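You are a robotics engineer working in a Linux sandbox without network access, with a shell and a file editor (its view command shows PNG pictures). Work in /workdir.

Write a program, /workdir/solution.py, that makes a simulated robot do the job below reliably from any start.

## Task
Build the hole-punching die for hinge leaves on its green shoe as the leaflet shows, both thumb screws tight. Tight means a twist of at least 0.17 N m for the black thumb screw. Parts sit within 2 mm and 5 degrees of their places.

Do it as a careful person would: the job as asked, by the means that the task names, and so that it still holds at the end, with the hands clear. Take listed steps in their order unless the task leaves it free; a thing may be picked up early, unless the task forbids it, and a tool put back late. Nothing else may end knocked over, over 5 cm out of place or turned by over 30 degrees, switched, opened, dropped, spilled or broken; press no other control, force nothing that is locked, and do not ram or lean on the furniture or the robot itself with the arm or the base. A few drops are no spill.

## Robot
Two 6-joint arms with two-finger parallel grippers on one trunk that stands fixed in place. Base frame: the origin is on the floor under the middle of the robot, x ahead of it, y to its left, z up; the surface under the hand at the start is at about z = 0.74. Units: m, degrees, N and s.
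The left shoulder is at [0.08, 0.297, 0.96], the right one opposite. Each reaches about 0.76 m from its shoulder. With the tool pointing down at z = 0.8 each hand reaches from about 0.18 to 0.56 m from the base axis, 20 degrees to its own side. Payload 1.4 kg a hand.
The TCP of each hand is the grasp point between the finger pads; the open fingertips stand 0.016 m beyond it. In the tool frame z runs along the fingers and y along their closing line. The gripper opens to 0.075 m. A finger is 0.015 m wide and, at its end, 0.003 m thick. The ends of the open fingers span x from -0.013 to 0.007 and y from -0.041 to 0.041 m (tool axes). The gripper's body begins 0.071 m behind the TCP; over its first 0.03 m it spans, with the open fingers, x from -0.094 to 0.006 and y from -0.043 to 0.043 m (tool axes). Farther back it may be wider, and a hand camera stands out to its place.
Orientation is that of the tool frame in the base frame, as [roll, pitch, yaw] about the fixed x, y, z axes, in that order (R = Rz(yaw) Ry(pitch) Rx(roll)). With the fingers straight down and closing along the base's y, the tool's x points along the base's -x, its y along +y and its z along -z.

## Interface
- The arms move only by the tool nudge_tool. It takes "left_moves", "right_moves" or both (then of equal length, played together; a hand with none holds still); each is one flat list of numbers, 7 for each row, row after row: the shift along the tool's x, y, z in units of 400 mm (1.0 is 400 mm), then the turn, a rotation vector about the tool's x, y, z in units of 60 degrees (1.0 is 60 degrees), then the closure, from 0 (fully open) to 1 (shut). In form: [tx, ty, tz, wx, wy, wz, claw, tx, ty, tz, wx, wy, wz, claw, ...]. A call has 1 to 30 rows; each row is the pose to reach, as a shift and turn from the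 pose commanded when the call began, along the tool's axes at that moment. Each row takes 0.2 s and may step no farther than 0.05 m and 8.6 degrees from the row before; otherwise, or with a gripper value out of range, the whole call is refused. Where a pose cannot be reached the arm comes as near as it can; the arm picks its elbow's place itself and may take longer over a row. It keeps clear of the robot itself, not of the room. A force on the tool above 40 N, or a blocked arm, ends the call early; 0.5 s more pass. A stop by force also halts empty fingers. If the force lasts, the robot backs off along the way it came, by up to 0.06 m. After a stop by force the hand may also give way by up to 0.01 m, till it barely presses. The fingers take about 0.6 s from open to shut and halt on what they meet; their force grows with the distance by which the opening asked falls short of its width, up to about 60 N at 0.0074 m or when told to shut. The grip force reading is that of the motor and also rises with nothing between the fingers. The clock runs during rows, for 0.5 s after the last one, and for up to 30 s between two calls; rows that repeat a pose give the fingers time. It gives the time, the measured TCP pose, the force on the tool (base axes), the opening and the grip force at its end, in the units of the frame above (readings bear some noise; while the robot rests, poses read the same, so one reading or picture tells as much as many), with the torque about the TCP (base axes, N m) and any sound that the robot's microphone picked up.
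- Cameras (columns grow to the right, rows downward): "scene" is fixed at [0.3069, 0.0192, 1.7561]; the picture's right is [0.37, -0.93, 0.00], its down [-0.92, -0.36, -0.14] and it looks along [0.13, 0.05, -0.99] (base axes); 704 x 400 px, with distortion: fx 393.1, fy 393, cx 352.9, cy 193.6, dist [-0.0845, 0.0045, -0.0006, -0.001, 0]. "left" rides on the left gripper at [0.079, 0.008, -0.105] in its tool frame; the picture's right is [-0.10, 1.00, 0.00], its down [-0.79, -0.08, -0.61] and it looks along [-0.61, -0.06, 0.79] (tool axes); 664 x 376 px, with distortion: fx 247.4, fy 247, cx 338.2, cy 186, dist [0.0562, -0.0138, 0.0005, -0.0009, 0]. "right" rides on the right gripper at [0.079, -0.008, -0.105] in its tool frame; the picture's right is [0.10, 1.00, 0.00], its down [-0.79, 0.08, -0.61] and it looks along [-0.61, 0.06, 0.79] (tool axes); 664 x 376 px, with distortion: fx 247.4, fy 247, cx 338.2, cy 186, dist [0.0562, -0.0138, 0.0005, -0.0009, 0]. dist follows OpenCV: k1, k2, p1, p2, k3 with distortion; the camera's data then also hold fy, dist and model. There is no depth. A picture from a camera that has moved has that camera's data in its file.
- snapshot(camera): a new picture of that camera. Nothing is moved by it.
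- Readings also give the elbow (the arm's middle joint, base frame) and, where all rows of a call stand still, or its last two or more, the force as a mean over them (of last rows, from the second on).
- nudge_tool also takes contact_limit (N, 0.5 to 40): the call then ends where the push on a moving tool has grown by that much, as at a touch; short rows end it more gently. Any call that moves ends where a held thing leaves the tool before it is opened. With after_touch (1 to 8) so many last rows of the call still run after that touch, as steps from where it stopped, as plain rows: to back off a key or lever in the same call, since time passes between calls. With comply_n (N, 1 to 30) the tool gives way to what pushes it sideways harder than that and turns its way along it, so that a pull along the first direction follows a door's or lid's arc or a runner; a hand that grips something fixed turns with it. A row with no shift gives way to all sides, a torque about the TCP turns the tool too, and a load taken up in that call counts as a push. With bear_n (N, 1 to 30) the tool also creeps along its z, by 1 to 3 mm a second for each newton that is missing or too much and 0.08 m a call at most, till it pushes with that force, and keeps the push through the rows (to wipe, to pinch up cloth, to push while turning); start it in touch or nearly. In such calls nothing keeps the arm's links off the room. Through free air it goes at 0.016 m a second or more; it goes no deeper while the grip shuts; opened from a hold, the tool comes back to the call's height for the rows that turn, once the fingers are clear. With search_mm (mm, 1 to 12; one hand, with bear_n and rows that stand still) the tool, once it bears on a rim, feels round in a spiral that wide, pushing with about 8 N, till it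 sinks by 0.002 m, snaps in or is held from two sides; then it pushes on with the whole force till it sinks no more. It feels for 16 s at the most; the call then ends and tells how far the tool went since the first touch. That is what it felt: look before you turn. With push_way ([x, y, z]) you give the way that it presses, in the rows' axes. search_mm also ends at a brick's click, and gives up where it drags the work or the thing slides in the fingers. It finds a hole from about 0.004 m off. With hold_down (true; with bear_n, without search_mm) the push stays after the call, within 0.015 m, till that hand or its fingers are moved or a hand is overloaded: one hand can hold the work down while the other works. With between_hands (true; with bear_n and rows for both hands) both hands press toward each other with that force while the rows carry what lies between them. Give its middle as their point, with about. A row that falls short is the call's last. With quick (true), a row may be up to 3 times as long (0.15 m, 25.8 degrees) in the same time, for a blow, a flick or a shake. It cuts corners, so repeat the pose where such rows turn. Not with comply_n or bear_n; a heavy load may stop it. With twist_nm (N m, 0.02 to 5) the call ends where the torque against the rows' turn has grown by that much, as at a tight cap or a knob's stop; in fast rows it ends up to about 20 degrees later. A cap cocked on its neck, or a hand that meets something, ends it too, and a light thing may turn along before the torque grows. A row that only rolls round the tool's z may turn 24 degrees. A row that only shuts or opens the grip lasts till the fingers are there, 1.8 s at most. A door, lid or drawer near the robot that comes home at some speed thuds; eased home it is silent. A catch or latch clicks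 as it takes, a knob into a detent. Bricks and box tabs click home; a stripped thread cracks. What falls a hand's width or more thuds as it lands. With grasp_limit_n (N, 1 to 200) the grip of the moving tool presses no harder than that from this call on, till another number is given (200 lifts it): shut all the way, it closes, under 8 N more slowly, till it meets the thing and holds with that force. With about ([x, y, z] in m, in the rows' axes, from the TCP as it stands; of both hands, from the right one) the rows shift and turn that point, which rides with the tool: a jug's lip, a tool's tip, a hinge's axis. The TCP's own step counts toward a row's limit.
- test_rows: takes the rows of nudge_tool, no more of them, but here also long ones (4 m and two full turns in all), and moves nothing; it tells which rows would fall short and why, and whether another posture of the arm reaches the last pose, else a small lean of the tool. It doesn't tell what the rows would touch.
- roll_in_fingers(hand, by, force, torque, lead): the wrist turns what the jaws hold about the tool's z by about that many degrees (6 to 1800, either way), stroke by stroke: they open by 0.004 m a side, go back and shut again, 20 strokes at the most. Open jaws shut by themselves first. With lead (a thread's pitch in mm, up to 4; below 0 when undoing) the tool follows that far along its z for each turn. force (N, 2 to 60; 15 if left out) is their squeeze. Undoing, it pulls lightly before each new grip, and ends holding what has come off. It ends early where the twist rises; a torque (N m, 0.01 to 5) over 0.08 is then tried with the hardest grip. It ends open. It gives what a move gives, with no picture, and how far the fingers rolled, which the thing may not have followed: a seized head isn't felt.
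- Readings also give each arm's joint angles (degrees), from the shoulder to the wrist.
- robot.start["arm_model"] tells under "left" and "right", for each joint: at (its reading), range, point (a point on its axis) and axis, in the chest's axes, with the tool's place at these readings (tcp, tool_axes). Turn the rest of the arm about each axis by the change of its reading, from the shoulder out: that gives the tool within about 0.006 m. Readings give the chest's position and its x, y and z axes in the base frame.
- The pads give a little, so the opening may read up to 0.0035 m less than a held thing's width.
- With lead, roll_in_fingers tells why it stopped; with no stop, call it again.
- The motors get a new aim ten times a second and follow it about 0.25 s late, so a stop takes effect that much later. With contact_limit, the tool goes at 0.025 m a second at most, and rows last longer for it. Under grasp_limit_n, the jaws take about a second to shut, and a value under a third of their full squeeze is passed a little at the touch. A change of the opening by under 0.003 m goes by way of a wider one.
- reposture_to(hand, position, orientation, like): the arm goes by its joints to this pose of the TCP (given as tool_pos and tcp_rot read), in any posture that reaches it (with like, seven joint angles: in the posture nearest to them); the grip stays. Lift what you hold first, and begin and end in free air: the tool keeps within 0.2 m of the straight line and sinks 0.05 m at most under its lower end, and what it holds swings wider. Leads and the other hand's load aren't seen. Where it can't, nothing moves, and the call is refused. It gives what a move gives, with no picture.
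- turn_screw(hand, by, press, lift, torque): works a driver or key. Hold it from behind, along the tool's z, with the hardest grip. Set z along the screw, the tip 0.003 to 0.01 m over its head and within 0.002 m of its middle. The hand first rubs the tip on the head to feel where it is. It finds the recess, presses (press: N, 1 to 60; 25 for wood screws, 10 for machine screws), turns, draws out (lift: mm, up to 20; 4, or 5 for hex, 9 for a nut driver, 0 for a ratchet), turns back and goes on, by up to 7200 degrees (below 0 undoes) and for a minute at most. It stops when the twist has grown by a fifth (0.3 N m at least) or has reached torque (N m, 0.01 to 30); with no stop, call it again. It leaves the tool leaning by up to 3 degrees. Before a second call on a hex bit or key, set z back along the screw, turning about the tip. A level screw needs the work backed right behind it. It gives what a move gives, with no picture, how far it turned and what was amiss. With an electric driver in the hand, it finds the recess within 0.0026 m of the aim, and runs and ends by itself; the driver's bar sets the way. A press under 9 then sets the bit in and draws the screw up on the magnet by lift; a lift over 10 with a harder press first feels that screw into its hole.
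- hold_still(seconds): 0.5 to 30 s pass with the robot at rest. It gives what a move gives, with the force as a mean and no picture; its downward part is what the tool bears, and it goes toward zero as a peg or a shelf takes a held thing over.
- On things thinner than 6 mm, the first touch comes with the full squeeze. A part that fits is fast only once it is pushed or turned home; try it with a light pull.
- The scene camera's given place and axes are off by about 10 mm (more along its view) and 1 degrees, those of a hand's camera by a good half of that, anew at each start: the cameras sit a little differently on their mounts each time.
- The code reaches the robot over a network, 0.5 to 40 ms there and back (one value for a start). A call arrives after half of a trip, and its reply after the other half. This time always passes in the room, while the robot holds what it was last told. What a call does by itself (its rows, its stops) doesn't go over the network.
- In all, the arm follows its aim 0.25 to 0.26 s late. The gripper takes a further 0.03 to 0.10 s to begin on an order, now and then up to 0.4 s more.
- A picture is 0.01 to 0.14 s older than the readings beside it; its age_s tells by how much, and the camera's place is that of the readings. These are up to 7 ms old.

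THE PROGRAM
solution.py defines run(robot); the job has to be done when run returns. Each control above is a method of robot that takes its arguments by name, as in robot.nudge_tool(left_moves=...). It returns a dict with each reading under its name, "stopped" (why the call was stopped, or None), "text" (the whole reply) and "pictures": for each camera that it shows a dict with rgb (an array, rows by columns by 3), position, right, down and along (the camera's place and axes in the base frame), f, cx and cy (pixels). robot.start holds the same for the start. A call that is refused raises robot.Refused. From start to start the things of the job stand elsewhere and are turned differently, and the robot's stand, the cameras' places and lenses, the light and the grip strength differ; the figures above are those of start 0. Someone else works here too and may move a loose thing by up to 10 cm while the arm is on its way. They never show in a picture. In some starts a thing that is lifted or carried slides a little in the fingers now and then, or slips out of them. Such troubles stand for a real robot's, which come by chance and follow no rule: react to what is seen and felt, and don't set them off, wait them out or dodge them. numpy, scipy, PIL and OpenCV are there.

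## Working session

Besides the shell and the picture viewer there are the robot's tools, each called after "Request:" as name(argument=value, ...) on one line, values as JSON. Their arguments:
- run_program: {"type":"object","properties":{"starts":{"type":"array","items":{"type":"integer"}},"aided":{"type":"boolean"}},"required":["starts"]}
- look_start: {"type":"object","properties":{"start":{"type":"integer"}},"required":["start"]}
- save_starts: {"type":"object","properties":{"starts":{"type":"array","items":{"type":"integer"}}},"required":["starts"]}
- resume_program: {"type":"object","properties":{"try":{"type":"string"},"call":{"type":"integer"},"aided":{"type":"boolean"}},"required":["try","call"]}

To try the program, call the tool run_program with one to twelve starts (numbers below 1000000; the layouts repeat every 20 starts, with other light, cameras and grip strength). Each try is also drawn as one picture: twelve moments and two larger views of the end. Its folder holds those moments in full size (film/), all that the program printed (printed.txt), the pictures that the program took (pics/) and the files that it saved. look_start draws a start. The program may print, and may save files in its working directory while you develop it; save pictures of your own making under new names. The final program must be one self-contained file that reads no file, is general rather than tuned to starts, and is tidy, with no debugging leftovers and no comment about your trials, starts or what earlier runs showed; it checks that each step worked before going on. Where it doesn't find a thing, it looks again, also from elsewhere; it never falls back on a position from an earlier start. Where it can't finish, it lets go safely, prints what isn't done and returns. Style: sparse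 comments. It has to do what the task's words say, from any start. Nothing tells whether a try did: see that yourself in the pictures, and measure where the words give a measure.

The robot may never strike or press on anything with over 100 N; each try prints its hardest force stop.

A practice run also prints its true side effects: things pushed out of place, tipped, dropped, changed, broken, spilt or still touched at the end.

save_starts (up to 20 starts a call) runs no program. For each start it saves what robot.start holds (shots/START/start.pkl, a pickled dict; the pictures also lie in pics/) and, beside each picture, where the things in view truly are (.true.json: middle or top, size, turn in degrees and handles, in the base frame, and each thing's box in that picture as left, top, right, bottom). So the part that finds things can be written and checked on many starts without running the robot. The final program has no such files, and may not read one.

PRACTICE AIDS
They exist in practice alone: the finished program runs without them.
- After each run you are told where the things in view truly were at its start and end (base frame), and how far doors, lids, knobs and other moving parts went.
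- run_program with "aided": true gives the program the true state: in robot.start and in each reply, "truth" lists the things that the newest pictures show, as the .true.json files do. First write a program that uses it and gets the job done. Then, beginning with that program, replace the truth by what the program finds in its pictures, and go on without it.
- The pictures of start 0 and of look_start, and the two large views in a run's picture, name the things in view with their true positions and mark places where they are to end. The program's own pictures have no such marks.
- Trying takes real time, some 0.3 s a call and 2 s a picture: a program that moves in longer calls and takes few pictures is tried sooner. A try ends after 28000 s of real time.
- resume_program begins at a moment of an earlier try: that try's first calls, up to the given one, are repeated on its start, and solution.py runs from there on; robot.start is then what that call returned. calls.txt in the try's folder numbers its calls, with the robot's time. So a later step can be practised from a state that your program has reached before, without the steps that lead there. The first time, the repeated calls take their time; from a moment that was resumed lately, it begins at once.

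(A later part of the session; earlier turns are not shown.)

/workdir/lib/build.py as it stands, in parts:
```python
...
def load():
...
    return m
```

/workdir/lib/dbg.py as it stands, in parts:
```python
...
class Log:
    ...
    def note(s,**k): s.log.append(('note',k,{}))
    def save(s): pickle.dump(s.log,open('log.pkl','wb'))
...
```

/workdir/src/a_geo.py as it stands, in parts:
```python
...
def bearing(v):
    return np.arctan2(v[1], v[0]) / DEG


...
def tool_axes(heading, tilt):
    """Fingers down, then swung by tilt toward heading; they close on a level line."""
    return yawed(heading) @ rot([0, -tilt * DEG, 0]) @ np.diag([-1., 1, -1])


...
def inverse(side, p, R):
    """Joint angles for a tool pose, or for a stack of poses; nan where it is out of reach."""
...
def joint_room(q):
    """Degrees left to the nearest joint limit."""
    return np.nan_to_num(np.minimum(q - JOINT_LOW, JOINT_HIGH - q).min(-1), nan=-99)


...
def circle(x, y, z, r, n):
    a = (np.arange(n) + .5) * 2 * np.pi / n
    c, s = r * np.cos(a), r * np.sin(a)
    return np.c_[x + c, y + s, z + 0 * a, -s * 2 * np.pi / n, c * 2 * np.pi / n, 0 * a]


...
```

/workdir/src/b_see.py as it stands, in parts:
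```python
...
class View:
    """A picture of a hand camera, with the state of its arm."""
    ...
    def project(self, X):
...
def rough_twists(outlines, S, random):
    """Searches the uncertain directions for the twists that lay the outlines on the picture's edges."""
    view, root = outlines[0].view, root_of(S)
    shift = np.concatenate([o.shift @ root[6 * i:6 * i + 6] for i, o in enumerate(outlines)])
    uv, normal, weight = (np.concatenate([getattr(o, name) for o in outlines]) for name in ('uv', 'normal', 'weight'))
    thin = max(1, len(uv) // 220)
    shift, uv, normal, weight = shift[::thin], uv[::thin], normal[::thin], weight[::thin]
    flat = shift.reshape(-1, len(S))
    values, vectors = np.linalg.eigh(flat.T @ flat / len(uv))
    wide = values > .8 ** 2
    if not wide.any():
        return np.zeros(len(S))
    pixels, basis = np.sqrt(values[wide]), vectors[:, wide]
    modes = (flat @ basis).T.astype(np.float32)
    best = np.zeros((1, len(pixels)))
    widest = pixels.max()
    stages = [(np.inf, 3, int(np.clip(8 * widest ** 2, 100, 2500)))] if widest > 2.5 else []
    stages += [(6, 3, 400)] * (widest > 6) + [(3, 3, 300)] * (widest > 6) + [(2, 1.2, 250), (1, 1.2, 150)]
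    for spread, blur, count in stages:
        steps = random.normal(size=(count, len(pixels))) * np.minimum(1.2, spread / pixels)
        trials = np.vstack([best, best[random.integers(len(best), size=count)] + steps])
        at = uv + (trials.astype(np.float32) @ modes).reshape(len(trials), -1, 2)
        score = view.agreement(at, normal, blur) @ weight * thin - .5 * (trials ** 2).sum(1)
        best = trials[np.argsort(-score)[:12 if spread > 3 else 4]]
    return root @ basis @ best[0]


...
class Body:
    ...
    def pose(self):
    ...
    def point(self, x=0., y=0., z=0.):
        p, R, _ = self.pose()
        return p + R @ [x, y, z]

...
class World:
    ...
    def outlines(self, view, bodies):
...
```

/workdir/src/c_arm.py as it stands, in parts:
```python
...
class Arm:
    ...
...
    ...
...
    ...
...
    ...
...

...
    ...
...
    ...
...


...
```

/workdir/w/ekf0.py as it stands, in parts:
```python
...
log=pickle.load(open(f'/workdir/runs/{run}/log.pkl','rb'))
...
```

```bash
        twists = rough_twists(outlines, S, self.random) if own.max() > 1.5 else np.zeros(len(S))
        for radius in (4, 3, 2, 2) if own.max() > 1.5 else (3, 2, 2):
            H, b = np.zeros_like(S), np.zeros(len(S))
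            for o, k in zip(outlines, blocks):
                Hk, bk = o.match(twists[k], radius)
                if radius > 2 or o.fit > .2:
                    H[k, k], b[k] = Hk, bk
            M = np.linalg.inv(np.eye(len(S)) + H @ S)
            twists = S @ M @ b
        for o, k in zip(outlines, blocks):
            o.twist = twists[k]
        return PA @ M @ b, PA @ M @ H @ PA.T

    def fit(self, view, bodies=None):
        """Corrects the estimate by one picture. Returns, for each body in sight, the share of its edges found."""
        for last in (False, False, True):
            outlines = self.outlines(view, self.bodies if bodies is None else bodies)
            if not outlines:
                return {}
            change, learnt = self.align(outlines)
            self.correct(change)
            if last or max(abs(o.shift @ o.twist).max() for o in outlines) < 6:
                break
        self.P -= (learnt + learnt.T) / 2
        view.locate()
        view.outlines = outlines
        return {o.body: o.fit for o in outlines}
E
cat > c_arm.py <<'E'


# ---------------------------------------------------------------- arms

OFFSET, SAG, PLAY, GAIN, DRIFT, BASE, MOUNT = (slice(6 * i, 6 * i + 6) for i in range(7))
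DRIFT_SIGMA = np.array([.05, .05, .07, .1, .1, .1])
STIFFNESS = np.array([80, 80, 80, 10, 10, 10.]) * DEG
HAND_SOLIDS = [Solid(corners((-94, 8), (-48, 48), (-71, -150))), Solid(corners((55, 108), (-30, 30), (-85, -135)))]
FULL_OPENING = .075


class State:
    """What the motors of one arm read."""

    def __init__(self, q, lag, opening, force):
        self.q, self.lag, self.opening, self.force = q, lag, opening, force


class Arm:
    def __init__(self, robot, world, name):
        self.robot, self.world, self.name = robot, world, name
        self.side = 1 if name == 'left' else -1
        self.errors = np.zeros(42)
        self.errors[SAG] = [.05, .03, .03, .4, .4, .3]
        self.errors[PLAY] = [.14, .04, .02, .04, .1, .08]
        sigma = np.r_[[1, 1, 1.3, 1.8, 1.5, 1.5], [.02, .06, .15, .3, .3, .2], [.03, .03, .03, .04, .04, .04],
                      [.006] * 6, DRIFT_SIGMA, [.003] * 3, [.003] * 3, [.004] * 3, [.007] * 3]
        self.slot = world.add_states(np.diag(sigma ** 2))
        world.arms.append(self)
        along = unit(np.array([-.6094, -.0597 * self.side, .7906]))
        down = unit(cross(along, np.array([-.0975 * self.side, .9952, 0])))
        self.mount = np.array([.079, .0076 * self.side, -.1045]), np.c_[cross(down, along), down, along]
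        self.band = np.array([.42, 1.35, .9, .9, .75, .65])
        self.bias = np.array([0, -.2, -.1, -.2, 0, 0])
        self.held = None
        self.claw = 0.
        self.state = None
        self.read(robot.start)
        self.command = self.state.q.copy()

    # What is known about the pose

    def read(self, reply, force=np.zeros(3)):
        q = np.delete(reply[self.name + '_joint angles'], 2)
        p, R, points, axes = forward(self.side, q)
        read_R = Rotation.from_euler('xyz', reply[self.name + '_tcp_rot'], degrees=True).as_matrix()
        weight = 1 / np.array([1e-4] * 3 + [1e-3] * 3)
        J = jacobian(p, points, axes) * weight[:, None]
        miss = np.r_[reply[self.name + '_tool_pos'] - p, rotvec(read_R @ R.T)] * weight
        q = q + np.linalg.solve(J.T @ J + np.eye(6) / .04 ** 2, J.T @ miss)
        lag = np.zeros(6) if self.state is None else self.lag_at(q)
        if self.state is not None:
            self.wander(q - self.state.q)
        self.state = State(q, lag, reply[self.name + '_grip_width'], force + self.weight())
        self.felt = np.array(reply.get(self.name + '_mean force', reply[self.name + '_wrist_force']))

    def weight(self):
        return -9.8 * UP * (self.held.shape.mass if self.held else 0)

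    def lag_at(self, q, state=None):
        """Where each joint stands in its backlash, from -1 to 1, once it has gone to q."""
        state = state or self.state
        return np.clip(state.lag + (q - state.q) / np.maximum(self.errors[PLAY], .03), -1, 1)

    def wander(self, step):
        """Lets the part of the joint errors that follows no rule change with the way gone."""
        if abs(step).max() < .01:
            return
        kept = np.exp(-norm(step) / 25 - .02)
        k = slice(self.slot.start + DRIFT.start, self.slot.start + DRIFT.stop)
        P = self.world.P
        P[k] *= kept
        P[:, k] *= kept
        P[k, k] += np.diag(DRIFT_SIGMA ** 2 * (1 - kept ** 2))
        self.errors[DRIFT] *= kept

    def correct(self, change):
        self.errors += change[self.slot]

    def error_terms(self, state):
        p, R, points, axes = forward(self.side, state.q)
        torque = gravity_torque(R, points, axes) + (cross(p - points, state.force) * axes).sum(1)
        return np.array([np.ones(6), torque, -state.lag, state.q - [0, 60, 80, 20, 90, 0], np.ones(6)])

    def joint_errors(self, terms):
        return (self.errors[:DRIFT.stop].reshape(5, 6) * terms).sum(0)

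    def base(self):
        R = rot(self.errors[BASE][3:])
        return self.errors[BASE][:3] + self.shoulder - R @ self.shoulder, R

    @property
    def shoulder(self):
        return np.array([.06, .3 * self.side, .96])

    def tool(self, state=None):
        """True pose of the tool, and its twist for a change of the filter's state."""
        state = state or self.state
        if not hasattr(state, 'terms'):
            state.terms = self.error_terms(state)
        p, R, points, axes = forward(self.side, state.q + self.joint_errors(state.terms))
        A = np.zeros((6, len(self.world.P)))
        own = A[:, self.slot]
        own[:, :DRIFT.stop] = np.tile(jacobian(p, points, axes), 5) * state.terms.ravel()
        own[:, BASE] = lever(p - self.shoulder)
        shift, turn = self.base()
        return turn @ p + shift, turn @ R, A

    def camera_in_tool(self):
        return self.mount[0] + self.errors[MOUNT][:3], rot(self.errors[MOUNT][3:]) @ self.mount[1]

    def camera(self, state=None):
        p, R, A = self.tool(state)
        cp, cR = self.camera_in_tool()
        A = lever(R @ cp) @ A
        A[:, self.slot][:, MOUNT] = twice(R)
        return p + R @ cp, R @ cR, A

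    def solids(self, state=None, whole=True):
        state = state or self.state
        p, R, _ = self.tool(state)
        fingers = [(solid, p + R[:, 1] * sign * state.opening / 2, R) for sign in (1, -1) for solid in FINGER_SOLIDS[sign]]
        return fingers + [(solid, p, R) for solid in HAND_SOLIDS if whole]

    def joints_for(self, p, R, before=None):
        """The readings at which the tool truly has this pose."""
        shift, turn = self.base()
        true = inverse(self.side, turn.T @ (p - shift), turn.T @ R)
        if np.isnan(true).any():
            raise Trouble('a pose is out of reach')
        before = before or self.state
        terms = self.error_terms(State(true - self.errors[OFFSET], before.lag, 0, self.weight()))
        free = true - self.joint_errors(terms)
        lag = np.where(abs(free - before.q) > .03, np.sign(free - before.q), before.lag)
        return State(free + self.errors[PLAY] * (lag - before.lag), lag, before.opening, self.weight())

    def look(self):
        return View(self.robot.snapshot(camera=self.name)['pictures'][self.name], self)

    def calibrate_mount(self, views):
        """Finds how the camera sits on the hand from the fingers' outline in the mean of some pictures."""
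        view = views[-1]
        mean = View({'rgb': np.mean([v.rgb for v in views], 0).astype(np.uint8), 'f': view.focal[0], 'fy': view.focal[1],
                     'cx': view.centre[0], 'cy': view.centre[1], 'dist': view.dist}, self)
        mean.state = view.state
        lines = []
        for sign in (1, -1):
            V = (FINGER_OUTLINE + [0, view.state.opening / MM / 2, 0]) * [1, sign, 1]
            lines += [segment(V[i], V[i + 1], 2.5) for i in (0, 1, 2, 4, 5, 6)]
        lines = np.vstack(lines) * MM
        for _ in range(3):
            mean.locate()
            outline = Outline(mean, None, self.tool(view.state), lines, np.zeros(len(lines), bool))
            outline.prepare()
            change, learnt = self.world.align([outline])
            self.world.correct(change)
        self.world.P -= (learnt + learnt.T) / 2
        mean.outlines = [outline]
        return mean

    # Motion

    def send(self, commands, force=np.zeros(3), **options):
        """Plays joint commands as rows, cut into steps that the tool accepts."""
        rows, before = [], self.command
        last = forward(self.side, before)[:2]
        for q in commands:
            p, R = forward(self.side, q)[:2]
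            count = int(max(norm(p - last[0]) / .046, norm(rotvec(last[1].T @ R)) / DEG / 7.9)) + 1
            rows += [before + (q - before) * (k + 1) / count for k in range(count)]
            before, last = q, (p, R)
        for i in range(0, len(rows), 30):
            p0, R0 = forward(self.side, self.command)[:2]
            moves = []
            for q in rows[i:i + 30]:
                p, R = forward(self.side, q)[:2]
                moves += [*(R0.T @ (p - p0) / .4), *(rotvec(R0.T @ R) / DEG / 60), self.claw]
            reply = self.robot.nudge_tool(**{self.name + '_moves': [float(x) for x in moves]}, **options)
            self.command = rows[i:i + 30][-1]
            self.read(reply, force)
            if reply['stopped']:
                break
        return reply

    def give(self, q, force):
        """By how much the joints yield to a force on the tool."""
        p, _, points, axes = forward(self.side, q)
        return (cross(p - points, force) * axes).sum(1) / STIFFNESS

    def rest(self, q):
        return q + self.bias - self.give(q, self.weight())

    def follow(self, path, hold=3, learn=True):
        """Goes through joint readings, leading each joint by its friction."""
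        commands, way, before = [], np.zeros(6), self.state.q
        start = before
        for q in path:
            moving = abs(q - before) > .03
            way, before = np.where(moving, np.sign(q - before), way), np.where(moving, q, before)
            commands.append(self.rest(q) + self.band * way)
        goal = path[-1]
        reply = self.send(commands + commands[-1:] * hold + [self.rest(goal)])
        if learn and hold >= 3 and not reply['stopped']:
            short = np.clip(goal - self.state.q, -.5, .5) * (way != 0) * np.clip(abs(goal - start), .3, 1)
            self.bias += .3 * short
            self.band = np.clip(self.band + .3 * short * way, .2, 2.5)
        return reply

    def line(self, poses, step=.035, turn=6.):
        """Joint readings along straight lines through true poses."""
        p0, R0, _ = self.tool()
        path, state = [], self.state
        for p, R in poses:
            w = rotvec(R0.T @ R)
            count = int(max(norm(p - p0) / step, norm(w) / DEG / turn)) + 1
            for t in (np.arange(count) + 1) / count:
                state = self.joints_for(p0 + (p - p0) * t, R0 @ rot(w * t), state)
                path.append(state.q)
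            p0, R0 = p, R
        return path

    def go(self, p, R, hold=3, step=.035):
        return self.follow(self.line([(p, R)], step), hold)

    def grip(self, opening, limit=None, rows=3):
        self.claw = float(np.clip(1 - opening / FULL_OPENING, 0, 1))
        return self.send([self.command] * rows, **({'grasp_limit_n': limit} if limit else {}))


class Trouble(Exception):
    pass
E
cat > /workdir/lib/build.py <<'E'
import glob,os
def text(): return ''.join(open(f).read() for f in sorted(glob.glob('/workdir/src/[a-z]_*.py')))
def load():
    import types,sys
    m=types.ModuleType('main'); sys.modules['main']=m
    for f in sorted(glob.glob('/workdir/src/[a-z]_*.py')): exec(compile(open(f).read(),f,'exec'),m.__dict__)
    return m
E
cat > /workdir/lib/dbg.py <<'E'
import os; os.environ['OMP_NUM_THREADS']='1'; os.environ['OPENBLAS_NUM_THREADS']='1'
import pickle,time,numpy as np,cv2,build
cv2.setNumThreads(1)
M=build.load()
from main import *
np.set_printoptions(precision=3,suppress=True,linewidth=170)
NAMES={'guide pillar':'pillar','dowel':'dowel','red die spring':'spring','black die plate':'die plate','gold die bush':'bush','hole punch':'punch','silver punch plate':'punch plate','blue top plate':'top plate','black thumb screw':'screw'}
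def grid(ims,n,name='/workdir/w/a.png',s=1):
    ims=[np.ascontiguousarray(i) for i in ims]
    ims=[np.dstack([i]*3) if i.ndim==2 else i for i in ims]
    h=max(i.shape[0] for i in ims); w=max(i.shape[1] for i in ims)
    ims=[np.pad(i,((0,h-i.shape[0]),(0,w-i.shape[1]),(0,0))) for i in ims]
    while len(ims)%n: ims.append(np.zeros_like(ims[0]))
    g=np.vstack([np.hstack(ims[i:i+n]) for i in range(0,len(ims),n)])
    if s!=1: g=cv2.resize(g,None,fx=s,fy=s,interpolation=cv2.INTER_CUBIC if s>1 else cv2.INTER_AREA)
    cv2.imwrite(name,g[...,::-1])
def overlay(v,s=2,at=None,half=(80,60),dots=True,gain=1):
    im=cv2.resize(np.clip(v.rgb*float(gain),0,255).astype(np.uint8),None,fx=s,fy=s,interpolation=cv2.INTER_CUBIC)
    for o in getattr(v,'outlines',[]) if dots else []:
        v0=(v.p,v.R); 
        for u in (o.uv+o.shift@o.twist+.5)*s-.5: cv2.circle(im,(int(u[0]*16),int(u[1]*16)),10,(255,0,255) if o.fit>.2 else (255,255,0),-1,cv2.LINE_AA,4)
    if at is not None:
        u=(v.project(at) if len(at)==3 else np.array(at)); u=np.clip(u,half,v.size-half).astype(int)
        im=im[(u[1]-half[1])*s:(u[1]+half[1])*s,(u[0]-half[0])*s:(u[0]+half[0])*s]
    return im
class Log:
    def __init__(s,robot):
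        s.r=robot; s.log=[('start',{},robot.start)]; s.start=robot.start; s.Refused=robot.Refused; s.truth=robot.start.get('truth')
    def __getattr__(s,n):
        if n.startswith('__'): raise AttributeError(n)
        def f(**k):
            r=getattr(s.r,n)(**k); s.log.append((n,k,r)); s.truth=r.get('truth') or s.truth; return r
        return f
    def note(s,**k): s.log.append(('note',k,{}))
    def save(s): pickle.dump(s.log,open('log.pkl','wb'))
def seed(world,truth):
    pil=min([t['centre'] for t in truth if t['name']=='guide pillar'],key=lambda c:c[1]); sh=np.array([pil[0]-.03,pil[1]-.295,.762])
    shoe=world.add('shoe',sh,EYE,.01,.01)
    world.add('rack',sh+[-.02,.28,0],EYE,3,.3); world.add('tray',sh+[-.055,-.26,-.004],EYE,4,.3)
    for t in truth:
        k=NAMES.get(t['name'])
        if not k or t['tilt']>3: continue
        R=yawed(t['yaw']+90) if 'plate' in k else EYE
        world.add(k,np.array(t['centre'])-UP*SHAPES[k].height/2,R,.5,[.2,.2,.6] if t['tilt']==0 else 2)
    return shoe
E
cat > /workdir/w/ekf0.py <<'E'
import sys; sys.path.insert(0,'/workdir/lib')
from dbg import *
run=sys.argv[1]
log=pickle.load(open(f'/workdir/runs/{run}/log.pkl','rb'))
class R: start=log[0][2]
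w=World(); arms={n:Arm(R,w,n) for n in('left','right')}; shoe=seed(w,R.start['truth'])
V={'left':[],'right':[]}
for n,k,r in log[1:]:
    if 'left_tool_pos' in r:
        for a in arms.values(): a.read(r)
    if n=='snapshot' and k['camera']!='scene': V[k['camera']].append(View(r['pictures'][k['camera']],arms[k['camera']]))
ims=[]
for n,a in arms.items():
    t=time.time(); m=a.calibrate_mount(V[n][6:26:4]); print(n,'mount',a.errors[MOUNT][:3]*1000,a.errors[MOUNT][3:]/DEG,m.outlines[0].fit,time.time()-t); ims.append(overlay(m,1))
    for b in arms.values(): b.state=V[b.name][0].state
    for i,v in enumerate(V[n][6:]):
        t=time.time(); a.wander(v.state.q-a.state.q); a.state=v.state; p0=a.tool()[0]
        if i<2: f=w.fit(v,[shoe])
        else: f=w.fit(v)
        if i%3==0: print(i,'%.2fs'%(time.time()-t),(a.tool()[0]-p0)*1000,' '.join('%s %.2f'%(b.kind[:3],x) for b,x in f.items()))
        v.cache={}
        if i in(0,15): ims.append(overlay(v,1))
    print(a.errors[:24].reshape(4,6),a.errors[BASE]*1000)
for b in w.bodies[:3]: print(b.kind,(b.p-shoe.p)*1000,rotvec(b.R)/DEG)
grid(ims,2)
E
cd /workdir; python3 w/ekf0.py 005_start0
```

```text
Traceback (most recent call last):
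  File "/workdir/w/ekf0.py", line 14, in <module>
    t=time.time(); m=a.calibrate_mount(V[n][6:26:4]); print(n,'mount',a.errors[MOUNT][:3]*1000,a.errors[MOUNT][3:]/DEG,m.outlines[0].fit,time.time()-t); ims.append(overlay(m,1))
                     ~~~~~~~~~~~~~~~~~^^^^^^^^^^^^^^
  File "/workdir/src/c_arm.py", line 155, in calibrate_mount
    change, learnt = self.world.align([outline])
                     ~~~~~~~~~~~~~~~~^^^^^^^^^^^
  File "/workdir/src/b_see.py", line 280, in align
    twists = rough_twists(outlines, S, self.random) if own.max() > 1.5 else np.zeros(len(S))
             ~~~~~~~~~~~~^^^^^^^^^^^^^^^^^^^^^^^^^^
  File "/workdir/src/b_see.py", line 152, in rough_twists
    stages += [(6, 3, 400)] * (widest > 6) + [(3, 3, 300)] * (widest > 6) + [(2, 1.2, 250), (1, 1.2, 150)]
              ~~~~~~~~~~~~~~^~~~~~~~~~~~~~
TypeError: can't multiply sequence by non-int of type 'numpy.bool'
```

View /workdir/w/a.png

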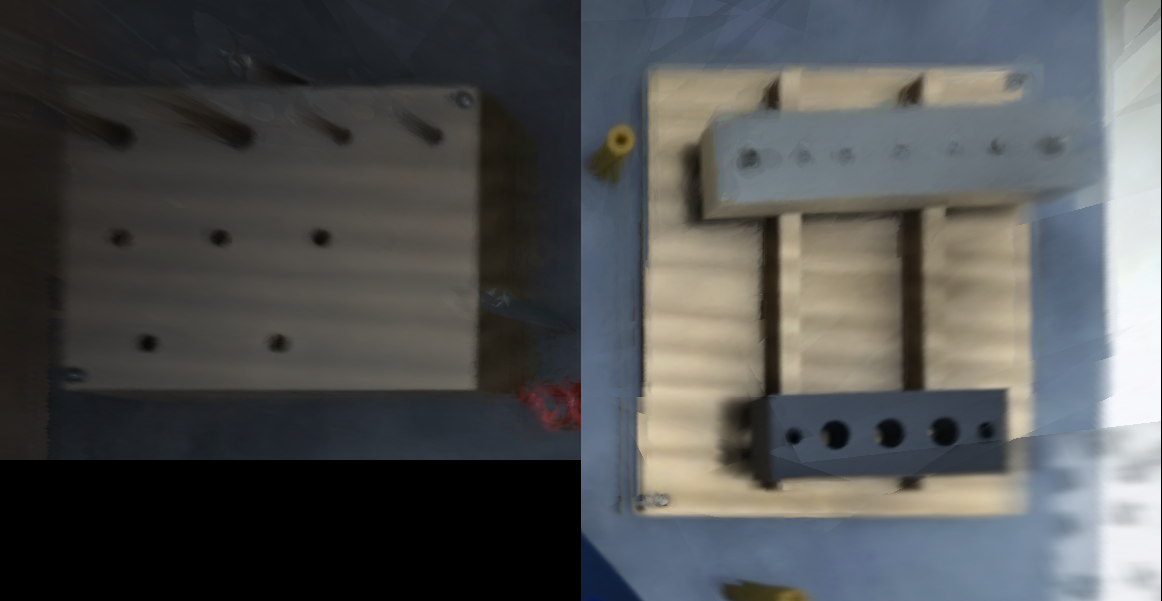

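```bash
cd /workdir; sed -i 's/widest = pixels.max()/widest = float(pixels.max())/' src/b_see.py; python3 w/ekf0.py 005_start0
```

```text
left mount [ 1.404 -5.805  3.898] [0.217 0.238 0.242] 0.8847929019771124 0.20461273193359375
0 0.16s [0.343 2.89  3.187] sho 0.82
3 0.15s [-0.608 -0.19  -1.433] sho 0.83 rac 0.81 tra 0.05 dow 0.63 pil 0.62 dow 0.67 spr 0.65 bus 0.85 bus 0.86 pun 0.91 top 0.88
6 0.17s [-0.017  0.206 -0.218] sho 0.84 tra 0.39 die 0.88 bus 0.81 pun 0.60 bus 0.80 pun 0.75 top 0.87
9 0.27s [ 0.148  0.337 -0.942] sho 0.74 rac 0.86 tra 0.52 dow 0.62 pil 0.56 dow 0.64 spr 0.65 bus 0.86 pun 0.70 bus 0.84 pun 0.80 top 0.84
12 0.17s [0.767 0.962 0.552] sho 0.81 tra 0.41 die 0.84 bus 0.81 pun 0.55 bus 0.83 pun 0.74 top 0.87
15 0.17s [-0.014 -0.194  0.351] sho 0.87 rac 0.86 tra 0.52 dow 0.48 spr 0.69 bus 0.83 bus 0.86 pun 0.83 top 0.87
18 0.16s [-0.062 -0.356  0.281] sho 0.84 tra 0.42 spr 0.66 die 0.83 bus 0.84 pun 0.56 bus 0.83 pun 0.72 top 0.87
21 0.18s [0.534 0.066 0.439] sho 0.79 tra 0.38 spr 0.44 die 0.85 bus 0.77 pun 0.62 bus 0.81 pun 0.65 pun 0.74 top 0.84
[[-0.386  0.266  0.053  1.001  0.261  1.27 ]
 [ 0.05   0.029  0.011  0.341  0.371  0.3  ]
 [ 0.149  0.057  0.004  0.021  0.1    0.069]
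 [ 0.007  0.002  0.005  0.005  0.002  0.001]] [ 4.432 -0.896  2.072  4.6   -7.253  0.199]
right mount [-9.54  -2.005  4.272] [-1.037  0.776 -0.446] 0.8498016615675831 0.12235093116760254
0 0.36s [ 2.087 -4.279  1.252] sho 0.72
3 0.14s [-0.786 -0.172 -0.838] sho 0.85 rac 0.79 pil 0.42 dow 0.50 pil 0.52 dow 0.52 spr 0.83 bus 0.76 bus 0.82 top 0.85
6 0.17s [-0.193  0.173 -0.174] sho 0.69 rac 0.81 spr 0.42 dow 0.56 spr 0.65 pun 0.41 bus 0.82 pun 0.64 bus 0.71 pun 0.30 top 0.81 scr 0.53
9 0.12s [ 0.298 -0.115  0.146] sho 0.74 rac 0.78 spr 0.63 bus 0.77 pun 0.52 bus 0.80 pun 0.38 top 0.84
12 0.20s [ 0.075 -0.145 -0.004] sho 0.80 rac 0.78 tra 0.44 dow 0.47 pil 0.54 dow 0.48 spr 0.66 bus 0.83 pun 0.69 bus 0.84 pun 0.82 top 0.83
15 0.13s [ 0.15  -0.104 -0.131] sho 0.76 rac 0.82 spr 0.70 bus 0.72 pun 0.41 bus 0.80 pun 0.50 bus 0.84 top 0.83
18 0.14s [-0.077 -0.181 -0.796] sho 0.79 rac 0.79 dow 0.49 dow 0.50 spr 0.63 pun 0.45 bus 0.85 pun 0.67 bus 0.80 top 0.84
21 0.12s [-0.191  0.29   0.062] sho 0.70 rac 0.78 spr 0.46 bus 0.80 pun 0.53 bus 0.77 pun 0.47 top 0.83
[[-0.362  0.006 -0.358  0.99   0.635 -2.107]
 [ 0.05   0.029  0.076  0.323  0.353  0.3  ]
 [ 0.153  0.046  0.001  0.024  0.095  0.057]
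 [ 0.013  0.001  0.004  0.003  0.001  0.001]] [ 3.515  0.749  1.822 -1.416 -2.2   -0.187]
shoe [0. 0. 0.] [-0.007 -0.001  0.   ]
rack [-19.282 283.044   1.026] [-0.451 -0.186 -0.391]
tray [ -56.481 -265.791   -1.809] [-1.028  0.208  0.221]
```

View /workdir/w/a.png

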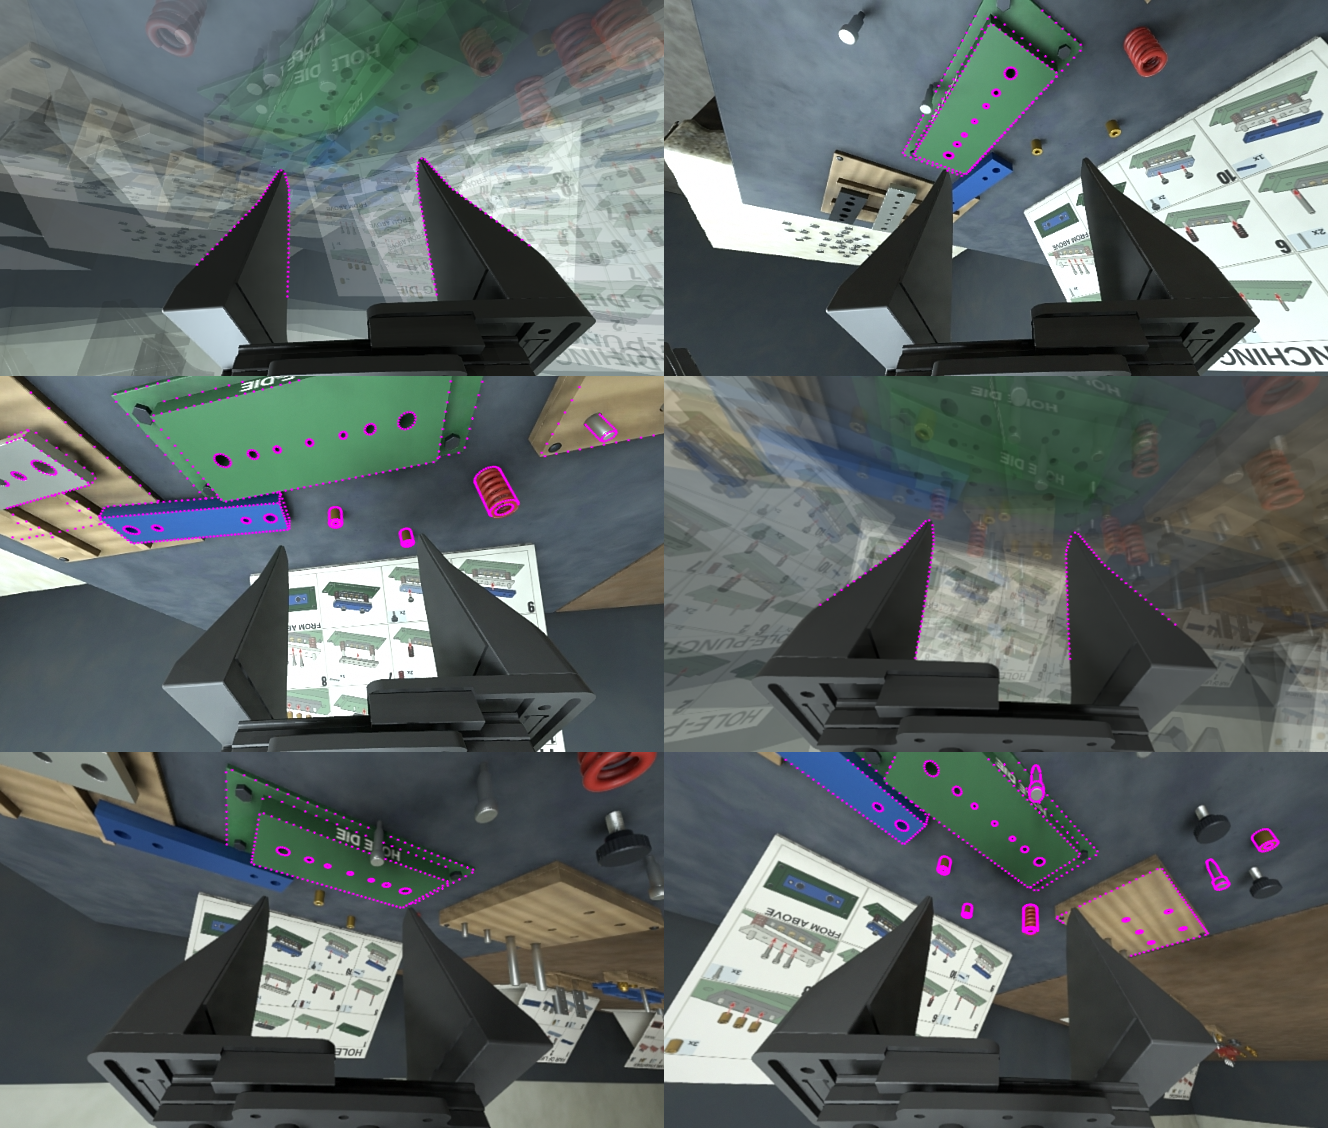

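```bash
cd /workdir; mkdir -p states
cat >> lib/dbg.py <<'E'
import hashlib,traceback
Log.__getstate__=lambda s:{}
def key(r): return hashlib.md5(repr((round(r['t'],1),r['left_joint angles'],r['right_joint angles'])).encode()).hexdigest()[:10]
def checkpoint(robot,obj,label=''):
    r=robot.hold_still(seconds=.5); n=sum(x[0] not in('note','start') for x in robot.log)+getattr(robot,'base',0)
    pickle.dump((n,obj),open(f'/workdir/states/{key(r)}.pkl','wb')); print(f'[checkpoint {label}: call {n} t={r["t"]} cpu={time.process_time():.0f}]')
def restore(robot):
    robot.base=0
    f=f'/workdir/states/{key(robot.start)}.pkl'
    if robot.start['t']==0 or not os.path.exists(f): return None
    robot.base,obj=pickle.load(open(f,'rb')); w=obj if isinstance(obj,World) else obj.world
    for a in w.arms: a.robot=robot
    for b in w.bodies: b.shape=SHAPES[b.kind]
    return obj
def keep(robot,v,tag=''):
    robot.note(view=dict(tag=tag,rgb=v.rgb,p=v.p,R=v.R,focal=v.focal,centre=v.centre,dist=v.dist,side=v.arm.name,tool=v.arm.tool(v.state)[:2],
        bodies=[(b.kind,)+b.pose()[:2] for b in v.arm.world.bodies],dots=[(o.body.kind,o.fit,o.uv+o.shift@o.twist) for o in getattr(v,'outlines',[])]))
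def kept(run):
    out=[]
    for n,k,r in pickle.load(open(f'/workdir/runs/{run}/log.pkl','rb')):
        if n=='note' and 'view' in k:
            v=View.__new__(View); v.__dict__.update(k['view']); v.size=np.array(v.rgb.shape[1::-1]); v.cache={}; out.append(v)
    return out
def show(v,s=2,at=None,half=(80,60),dots=True,gain=1):
    im=cv2.resize(np.clip(v.rgb*float(gain),0,255).astype(np.uint8),None,fx=s,fy=s,interpolation=cv2.INTER_CUBIC)
    for k,f,uv in v.dots if dots else []:
        for u in (uv+.5)*s-.5: cv2.circle(im,(int(u[0]*16),int(u[1]*16)),9,(255,0,255) if f>.2 else (255,255,0),-1,cv2.LINE_AA,4)
    if at is not None:
        u=(v.project(np.array(at)) if len(at)==3 else np.array(at)); u=np.clip(u,half,v.size-half).astype(int)
        im=np.ascontiguousarray(im[(u[1]-half[1])*s:(u[1]+half[1])*s,(u[0]-half[0])*s:(u[0]+half[0])*s])
    cv2.putText(im,v.tag,(3,14),0,.45,(255,255,0),1,cv2.LINE_AA)
    return im
E
cat > lib/ex.py <<'E'
from dbg import *
def see(robot,arm,tag='',bodies=None):
    v=arm.look(); f=arm.world.fit(v,bodies); keep(robot,v,tag); return f
def park(a): a.go(np.array([.27,.40*a.side,.98]),tool_axes(10*a.side,0),1,.045)
def radial(a,p): return bearing(p-a.shoulder)
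def mintilt(a,p,h=None,lo=0):
    h=radial(a,p) if h is None else h
    for t in range(lo,60,2):
        if joint_room(inverse(a.side,np.array(p),tool_axes(h,t)))>8: return t
def boot(robot):
    w=restore(robot)
    if w: return w
    w=World(); L,R=Arm(robot,w,'left'),Arm(robot,w,'right'); shoe=seed(w,robot.start['truth'])
    park(L); park(R)
    for a in (L,R):
        s=a.side; V=[]
        for p,h,t in (((.27,.28,.93),-5,0),((.45,.33,.92),0,0),((.43,.12,.90),-20,0),((.30,.08,.90),-30,0)):
            a.go(np.array(p)*[1,s,1],tool_axes(h*s,t),3,.045); V.append(a.look())
        park(a); m=a.calibrate_mount(V); print(a.name,'mount',a.errors[MOUNT]*1000,m.outlines[0].fit)
        for i,v in enumerate(V[::-1]):
            a.wander(np.full(6,10.))
            f=w.fit(v,[shoe] if i==0 else None); keep(robot,v,'survey'); print('  shoe fit',f.get(shoe))
        a.wander(np.full(6,10.))
    checkpoint(robot,w,'survey')
    return w
def settle(a,p,R,n=3,tol=.4*MM):
    for i in range(n):
        a.go(p,R,3 if i==0 else 4); e=a.tool()[0]-p; print('     settle',e*1000)
        if norm(e)<tol: break
E
cat > solution.py <<'E'
import sys; sys.path.insert(0,'/workdir/lib')
from ex import *
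def run(robot):
    robot=Log(robot)
    try: main(robot)
    except Exception: traceback.print_exc(file=sys.stdout)
    robot.save()
def main(robot):
    w=boot(robot); L,R=w.arms; shoe=w.bodies[0]
    for kind in ('dowel','pillar','punch','screw','bush','spring','die plate','punch plate','top plate'):
        best=[]
        for b in w.all(kind):
            for a in w.arms:
                t=mintilt(a,b.p+UP*.08)
                if t is not None and b.p[0]>.28: best.append((t,-a.side*b.p[1],id(b),a,b))
        if not best: continue
        t,_,_,a,b=min(best,key=lambda x:x[:2]); h=radial(a,b.p)
        for dh,tt,d in ((0,max(t,5),.035),(25,max(t+8,28),.03),(-25,max(t+8,28),.03)):
            Rt=tool_axes(h+dh,tt); top=b.p+UP*b.shape.height; top[2]=max(top[2],.775)
            p=top+UP*d+Rt[:,0]*(-.012)
            if joint_room(inverse(a.side,p,Rt))<5: continue
            if dh==0: a.go(np.r_[p[:2],.9],tool_axes(h,tt+10),0,.045)
            a.go(p,Rt); e=a.tool()[0]-p; p0=a.tool()[0]; f=see(robot,a,kind); print(kind,'err',e*1000,'vis',(a.tool()[0]-p0)*1000,f.get(b))
        p,Rt,_=a.tool(); a.go(np.r_[p[:2],.92],tool_axes(h,t+10),0,.045); park(a)
    # look at the other hand
    R.go(np.array([.40,-.03,.88]),tool_axes(20,0))
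    for p,h,t in (((.37,.14,.93),-90,35),((.30,.12,.97),-55,25)):
        L.go(np.array(p),tool_axes(h,t)); see(robot,L,'hand'); robot.note(other=R.tool()[:2])
    park(L)
    # press
    R.grip(0,20)
    p=shoe.point(-.02,-.03,0); Rt=tool_axes(radial(R,p),max(10,mintilt(R,p))); p=p-Rt[:,2]*.016
    R.go(p+UP*.03,Rt); see(robot,R,'press'); R.go(p+UP*.003,Rt); see(robot,R,'press')
    for d in (0,3,6,10,15,20,30,20,10,0,-10):
        R.follow([R.joints_for(p-UP*d*MM,Rt).q],3,False); p0=R.tool()[0]
        robot.note(press=d,cmd=R.command,q=R.state.q,felt=R.felt,bias=R.bias,band=R.band)
        print(d,'cmd-q',R.command-R.state.q,'F',R.felt,'pos',(p0-p)*1000)
    print(R.band,R.bias,L.band,L.bias)
    print(robot.log[-2][2]['text'])
E
```

```text
(no output)
```

Request:
run_program(starts=[0,6], aided=true)

```text
start 0: the program ran to its end; ended at 204 s after 121 calls; force stops 0; side effects: none; picture: runs/008_start0/film.png
truly, at the start (base frame, m): guide pillar middle [0.535, 0.38, 0.794], turned -90.0 degrees; dowel middle [0.535, 0.27, 0.766], turned -90.0 degrees; red die spring middle [0.327, 0.079, 0.763], turned 47.0 degrees; guide pillar middle [0.535, 0.32, 0.794], turned -90.0 degrees; dowel middle [0.535, 0.225, 0.766], turned -90.0 degrees; red die spring middle [0.594, 0.181, 0.763], turned 21.0 degrees; black die plate middle [0.416, -0.271, 0.763], turned -92.0 degrees; gold die bush middle [0.325, 0.253, 0.749], turned 68.0 degrees; hole punch middle [0.37, 0.261, 0.76], turned 102.0 degrees; gold die bush middle [0.606, 0.023, 0.749], turned 16.0 degrees; hole punch middle [0.449, 0.025, 0.76], turned -137.0 degrees; gold die bush middle [0.666, 0.104, 0.749], turned -34.0 degrees; hole punch middle [0.375, 0.056,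 0.76], turned 165.0 degrees; silver punch plate middle [0.485, -0.247, 0.763], turned -86.0 degrees; blue top plate middle [0.57, -0.114, 0.754], turned -99.0 degrees; black thumb screw middle [0.338, 0.311, 0.759], turned 18.0 degrees
truly, at the end (base frame, m): guide pillar middle [0.535, 0.38, 0.794], turned -90.0 degrees; dowel middle [0.535, 0.27, 0.766], turned -90.0 degrees; red die spring middle [0.327, 0.079, 0.763], turned 47.0 degrees; guide pillar middle [0.531, 0.324, 0.794], turned -89.0 degrees; dowel middle [0.535, 0.225, 0.766], turned -90.0 degrees; red die spring middle [0.594, 0.181, 0.763], turned 21.0 degrees; black die plate middle [0.416, -0.271, 0.763], turned -92.0 degrees; gold die bush middle [0.325, 0.253, 0.749], turned 68.0 degrees; hole punch middle [0.37, 0.261, 0.76], turned 102.0 degrees; gold die bush middle [0.606, 0.023, 0.749], turned 16.0 degrees; hole punch middle [0.449, 0.025, 0.76], turned -137.0 degrees; gold die bush middle [0.666, 0.104, 0.749], turned -34.0 degrees; hole punch middle [0.375, 0.056, 0.76], turned 165.0 degrees; silver punch plate middle [0.485, -0.247, 0.763], turned -86.0 degrees; blue top plate middle [0.57, -0.114, 0.754], turned -99.0 degrees; black thumb screw middle [0.338, 0.311, 0.759], turned 18.0 degrees
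-0.374] 0.7341490662590845
punch plate err [ 2.37  -0.965  1.031] vis [-0.689 -0.437  0.277] 0.7067029813892256
punch plate err [-0.784  0.367 -1.944] vis [-0.336 -0.545  0.114] 0.7334875410827463
punch plate err [ 0.332 -0.934  0.724] vis [0.014 0.436 0.206] 0.7666895966469278
top plate err [0.506 0.241 2.   ] vis [-0.984 -0.246 -0.583] 0.8416845754373129
top plate err [-0.397 -1.063 -3.908] vis [ 0.344 -1.287 -0.379] 0.7431977254607586
top plate err [0.655 1.121 3.193] vis [ 0.239 -1.021  0.246] 0.8403148753168647
0 cmd-q [ 0.095  0.02  -0.054 -0.014  0.012  0.21 ] F [-3.7 -3.1 -0.5] pos [2.946 0.821 2.19 ]
3 cmd-q [ 0.119  0.214  0.22  -0.413  0.014  0.214] F [-3.6 -1.4  0.2] pos [3.145 0.988 1.997]
6 cmd-q [ 0.163  0.271  1.083 -1.043  0.003  0.197] F [-5.  -2.7  0.9] pos [4.814 2.211 3.225]
10 cmd-q [ 0.119  0.504  1.211 -1.165  0.026  0.113] F [0.3 0.7 4.8] pos [5.36  2.707 1.825]
15 cmd-q [ 0.115  1.423  0.463 -1.064  0.031  0.11 ] F [-2.  -1.3  5. ] pos [5.054 2.581 1.2  ]
20 cmd-q [ 0.162  1.814  0.726 -1.732  0.03   0.09 ] F [-5.8 -2.9  4.1] pos [5.013 2.591 0.824]
30 cmd-q [ 0.053  2.65   1.219 -3.103  0.047  0.087] F [-5.5 -3.   7.8] pos [4.75  2.803 0.226]
20 cmd-q [ 0.117  1.653  0.988 -1.91   0.054  0.102] F [-5.8 -5.   4.8] pos [5.063 3.057 0.667]
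10 cmd-q [ 0.095  0.895  0.423 -0.552 -0.019  0.07 ] F [ 1.1 -0.4  3.9] pos [5.148 3.077 1.448]
0 cmd-q [ 0.085  0.148 -0.316  0.924  0.032  0.067] F [-0.1  0.2  0.4] pos [5.033 3.025 1.937]
-10 cmd-q [ 0.043  0.151 -0.959  0.338  0.004  0.084] F [-2.  -1.6 -1.1] pos [ 0.478 -0.099  9.381]
[0.343 1.706 0.863 0.873 0.684 0.596] [-0.002 -0.052 -0.415 -0.231  0.055  0.084] [0.436 0.995 0.956 0.739 0.677 0.609] [-0.033 -0.107 -0.106  0.116 -0.017 -0.026]
t: 204.0
left_tool_pos: [0.2712, 0.4023, 0.976]
left_tcp_rot: [179.8, 1.5, -171.8]
left_wrist_force: [-0.8, -0.3, -0.5]
left_torque: [0.04, 0.0, 0.01]
left_grip_width: 0.0749
left_grasp_force: 0.0
left_joint angles: [-23.2, -0.4, 0.0, 105.7, 73.2, 89.8, -14.9]
left_elbow: [0.0765, 0.3096, 1.2251]
right_tool_pos: [0.4825, -0.0017, 0.7889]
right_tcp_rot: [178.7, 11.8, -147.6]
right_wrist_force: [-2.0, -1.6, -1.1]
right_torque: [0.03, 0.02, 0.02]
right_grip_width: 0.0001
right_grasp_force: 0.0
right_joint angles: [34.8, 65.9, 0.0, 45.9, 56.4, 89.2, 2.4]
right_elbow: [0.2767, -0.1514, 1.0686]
right joints allow a turn about the tool's z of: [120.0, -120.0]
chest position: [0.0001, 0.0, 0.96]
chest axes: [[1.0, 0.0, 0.0], [0.0, 1.0, 0.0], [0.0, 0.0, 1.0]]

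start 6: the program ran to its end; ended at 174 s after 103 calls; force stops 0; side effects: none; picture: runs/008_start6/film.png
truly, at the start (base frame, m): guide pillar middle [0.435, 0.23, 0.794], turned -90.0 degrees; dowel middle [0.435, 0.12, 0.766], turned -90.0 degrees; red die spring middle [0.243, 0.178, 0.763], turned -78.0 degrees; guide pillar middle [0.435, 0.17, 0.794], turned -90.0 degrees; dowel middle [0.435, 0.075, 0.766], turned -90.0 degrees; red die spring middle [0.532, -0.045, 0.763], turned 110.0 degrees; black die plate middle [0.322, -0.397, 0.763], turned -91.0 degrees; gold die bush middle [0.31, -0.181, 0.749], turned -56.0 degrees; hole punch middle [0.224, -0.058, 0.76], turned 107.0 degrees; gold die bush middle [0.272, 0.089, 0.749], turned 135.0 degrees; hole punch middle [0.328, -0.133, 0.76], turned 15.0 degrees; gold die bush middle [0.276, -0.144, 0.749], turned -112.0 degrees; hole punch middle [0.279, -0.012, 0.76], turned 104.0 degrees; silver punch plate middle [0.389, -0.386, 0.763], turned -89.0 degrees; blue top plate middle [0.492, -0.294, 0.758], turned -121.0 degrees; black thumb screw middle [0.237, 0.007, 0.759], turned -121.0 degrees
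truly, at the end (base frame, m): guide pillar middle [0.435, 0.23, 0.794], turned -90.0 degrees; dowel middle [0.435, 0.12, 0.766], turned -90.0 degrees; red die spring middle [0.243, 0.178, 0.763], turned -78.0 degrees; guide pillar middle [0.431, 0.169, 0.794], turned -93.0 degrees; dowel middle [0.435, 0.075, 0.766], turned -90.0 degrees; red die spring middle [0.532, -0.045, 0.763], turned 110.0 degrees; black die plate middle [0.322, -0.397, 0.763], turned -91.0 degrees; gold die bush middle [0.31, -0.181, 0.749], turned -56.0 degrees; hole punch middle [0.224, -0.058, 0.76], turned 107.0 degrees; gold die bush middle [0.272, 0.089, 0.749], turned 135.0 degrees; hole punch middle [0.328, -0.133, 0.76], turned 15.0 degrees; gold die bush middle [0.276, -0.144, 0.749], turned -112.0 degrees; hole punch middle [0.279, -0.012, 0.76], turned 104.0 degrees; silver punch plate middle [0.389, -0.386, 0.763], turned -89.0 degrees; blue top plate middle [0.492, -0.294, 0.758], turned -121.0 degrees; black thumb screw middle [0.237, 0.007, 0.759], turned -121.0 degrees
late err [ 1.663 -1.223  0.096] vis [ 0.022  3.495 -1.406] 0.813852913662448
die plate err [ 0.354 -0.247  1.479] vis [-0.31   0.267 -0.256] 0.8532791525226562
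die plate err [-0.235 -0.185 -0.27 ] vis [-0.033  0.483 -0.188] 0.7878441756197058
punch plate err [ 2.761 -1.016 -0.438] vis [-0.003 -0.623  0.1  ] 0.7484799132596934
punch plate err [-0.181  0.266 -1.457] vis [-0.161 -0.045 -0.35 ] 0.7824501643281002
punch plate err [-1.258  1.887 -0.176] vis [0.26  0.402 0.044] 0.7512405050654425
0 cmd-q [-0.151 -0.103  0.571 -1.095 -0.126  0.041] F [-0.1  0.7  1.9] pos [-0.043 -0.751  2.317]
3 cmd-q [-0.081  0.337  0.648 -1.57  -0.124  0.038] F [-0.8  0.8  3.3] pos [-0.118 -0.781  2.04 ]
6 cmd-q [-0.099  0.756  0.78  -2.09  -0.078  0.036] F [ 0.3 -0.5  5.6] pos [-0.082 -0.657  1.809]
10 cmd-q [-0.088  1.283  0.963 -2.808 -0.08   0.041] F [0.1 0.2 8.3] pos [-0.094 -0.666  1.325]
15 cmd-q [-0.076  2.008  1.116 -3.667 -0.083  0.045] F [-1.3  0.7 10.6] pos [-0.175 -0.709  0.884]
20 cmd-q [-0.063  2.693  1.315 -4.557 -0.054  0.042] F [-3.5 -0.5 15.4] pos [-0.125 -0.661  0.365]
30 cmd-q [-0.048  4.112  1.636 -6.321 -0.126  0.049] F [-4.5 -1.8 20.6] pos [-0.007 -0.835 -0.666]
20 cmd-q [-0.079  2.687  1.303 -4.557 -0.078  0.041] F [-2.3 -0.9 14.3] pos [-0.027 -0.755  0.322]
10 cmd-q [-0.049  1.277  0.933 -2.754 -0.057  0.042] F [-1.6  0.3  9.9] pos [-0.212 -0.806  1.077]
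0 cmd-q [-0.104 -0.086  0.454 -0.908 -0.069  0.025] F [-0.1 -0.3  3.2] pos [-0.217 -0.827  1.831]
-10 cmd-q [-0.042 -0.412  0.107 -0.243 -0.026 -0.094] F [ 0.6  1.3 -0.6] pos [-0.67  -0.934  8.954]
[0.306 0.991 0.734 0.77  0.718 0.613] [-0.214 -0.299  0.232 -0.294 -0.041 -0.138] [0.521 1.106 0.984 0.772 0.834 0.711] [-0.016 -0.07  -0.159  0.091  0.017 -0.037]
t: 174.4
left_tool_pos: [0.2713, 0.4033, 0.9775]
left_tcp_rot: [178.1, 0.7, -171.0]
left_wrist_force: [0.5, -0.3, 0.7]
left_torque: [-0.03, -0.02, -0.04]
left_grip_width: 0.0752
left_grasp_force: 0.1
left_joint angles: [-22.4, 0.2, 0.0, 104.9, 73.8, 91.7, -13.4]
left_elbow: [0.0767, 0.3058, 1.2236]
right_tool_pos: [0.3798, -0.151, 0.7879]
right_tcp_rot: [176.7, 12.6, -158.7]
right_wrist_force: [0.6, 1.3, -0.6]
right_torque: [-0.02, 0.01, 0.01]
right_grip_width: 0.0
right_grasp_force: 0.0
right_joint angles: [23.4, 28.8, 0.0, 114.2, 24.2, 87.2, 2.0]
right_elbow: [0.1947, -0.2406, 1.1908]
right joints allow a turn about the tool's z of: [120.0, -120.0]
chest position: [0.0, 0.0, 0.9601]
chest axes: [[1.0, 0.0, 0.0], [0.0, 1.0, 0.0], [0.0, 0.0, 1.0]]
```

```bash
cd /workdir; head -32 runs/008_start0/printed.txt; python3 - <<'E'
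import sys; sys.path.insert(0,'lib')
from dbg import *
ims=[]
for run in ('008_start0','008_start6'):
  V=kept(run)
  for v in V:
    if v.tag in ('dowel','pillar','punch','screw','bush','spring'):
        tp=v.tool[0]; b=min([b for b in v.bodies if b[0]==v.tag],key=lambda b:norm((b[1]-tp)[:2]))
        h=SHAPES[v.tag].height
        ims.append(show(v,3,b[1]+UP*max(h*.6,h-.025),(36,42),dots=False))
grid(ims,6,s=1)
E
```

```text
left mount [ 1.27  -6.884  3.838 -1.194  4.173 -1.034] 0.8054361800316611
  shoe fit 0.8239318730612971
  shoe fit 0.8005803850540852
  shoe fit 0.842977147674376
  shoe fit 0.7491670879216911
right mount [ -8.924  -1.319   4.08  -16.604   6.524  -3.18 ] 0.646400468435854
  shoe fit 0.6978252010334866
  shoe fit 0.7205539338497398
  shoe fit 0.7888931328280665
  shoe fit 0.783780475534253
[checkpoint survey: call 21 t=32.3 cpu=3]
dowel err [-0.094  0.046  0.973] vis [-1.048 -0.633  0.952] 0.5223834599778164
dowel err [-1.532  2.267 -3.1  ] vis [ 0.898 -0.652  0.108] 0.6134488424175528
dowel err [1.099 0.272 0.498] vis [ 0.115  0.12  -0.51 ] 0.48842808521294917
pillar err [ 0.619  0.637 -0.511] vis [ 0.438 -1.721 -0.089] 0.5966835134642461
pillar err [1.459 1.118 1.48 ] vis [-0.637 -0.565 -0.168] 0.709438176835345
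punch err [ 2.171  0.314 -0.95 ] vis [-0.409  0.602 -0.345] 0.5604491530184977
punch err [ 0.101 -0.632  2.034] vis [-0.348 -0.552 -0.99 ] 0.5159619713503398
punch err [ 1.316 -0.655 -0.148] vis [ 0.488  1.964 -0.904] 0.5489613701602448
screw err [1.359 1.666 1.021] vis [-0.16   0.948  0.18 ] 0.5480249353059771
screw err [-0.567 -0.898  0.754] vis [-0.149 -0.67  -0.228] 0.5642163236102374
screw err [-0.119  0.252 -0.678] vis [-0.055  0.57  -0.065] 0.5605228980649407
bush err [ 1.594  0.531 -0.999] vis [0.224 0.179 0.107] 0.8288348255249882
bush err [-0.894 -0.56  -0.669] vis [ 0.349 -0.383 -0.04 ] 0.834217118031943
bush err [ 0.153  0.646 -0.874] vis [ 0.472  0.699 -0.024] 0.8087155345933463
spring err [ 1.115 -0.873 -0.049] vis [ 2.028  0.496 -0.588] 0.6733609302932311
spring err [-2.098  0.152 -0.872] vis [1.233 0.707 0.243] 0.6112498638386924
spring err [ 0.05  -0.202  0.164] vis [ 0.7   -0.087  0.523] 0.6311453653190994
die plate err [-0.115  0.142 -2.993] vis [-0.575  0.797  0.342] 0.7246920860480869
die plate err [-0.884 -0.554 -0.546] vis [ 0.041 -1.506 -0.068] 0.7236434219871636
die plate err [ 1.63  -0.436  0.108] vis [-0.065 -0.191 -0.374] 0.7341490662590845
punch plate err [ 2.37  -0.965  1.031] vis [-0.689 -0.437  0.277] 0.7067029813892256
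```

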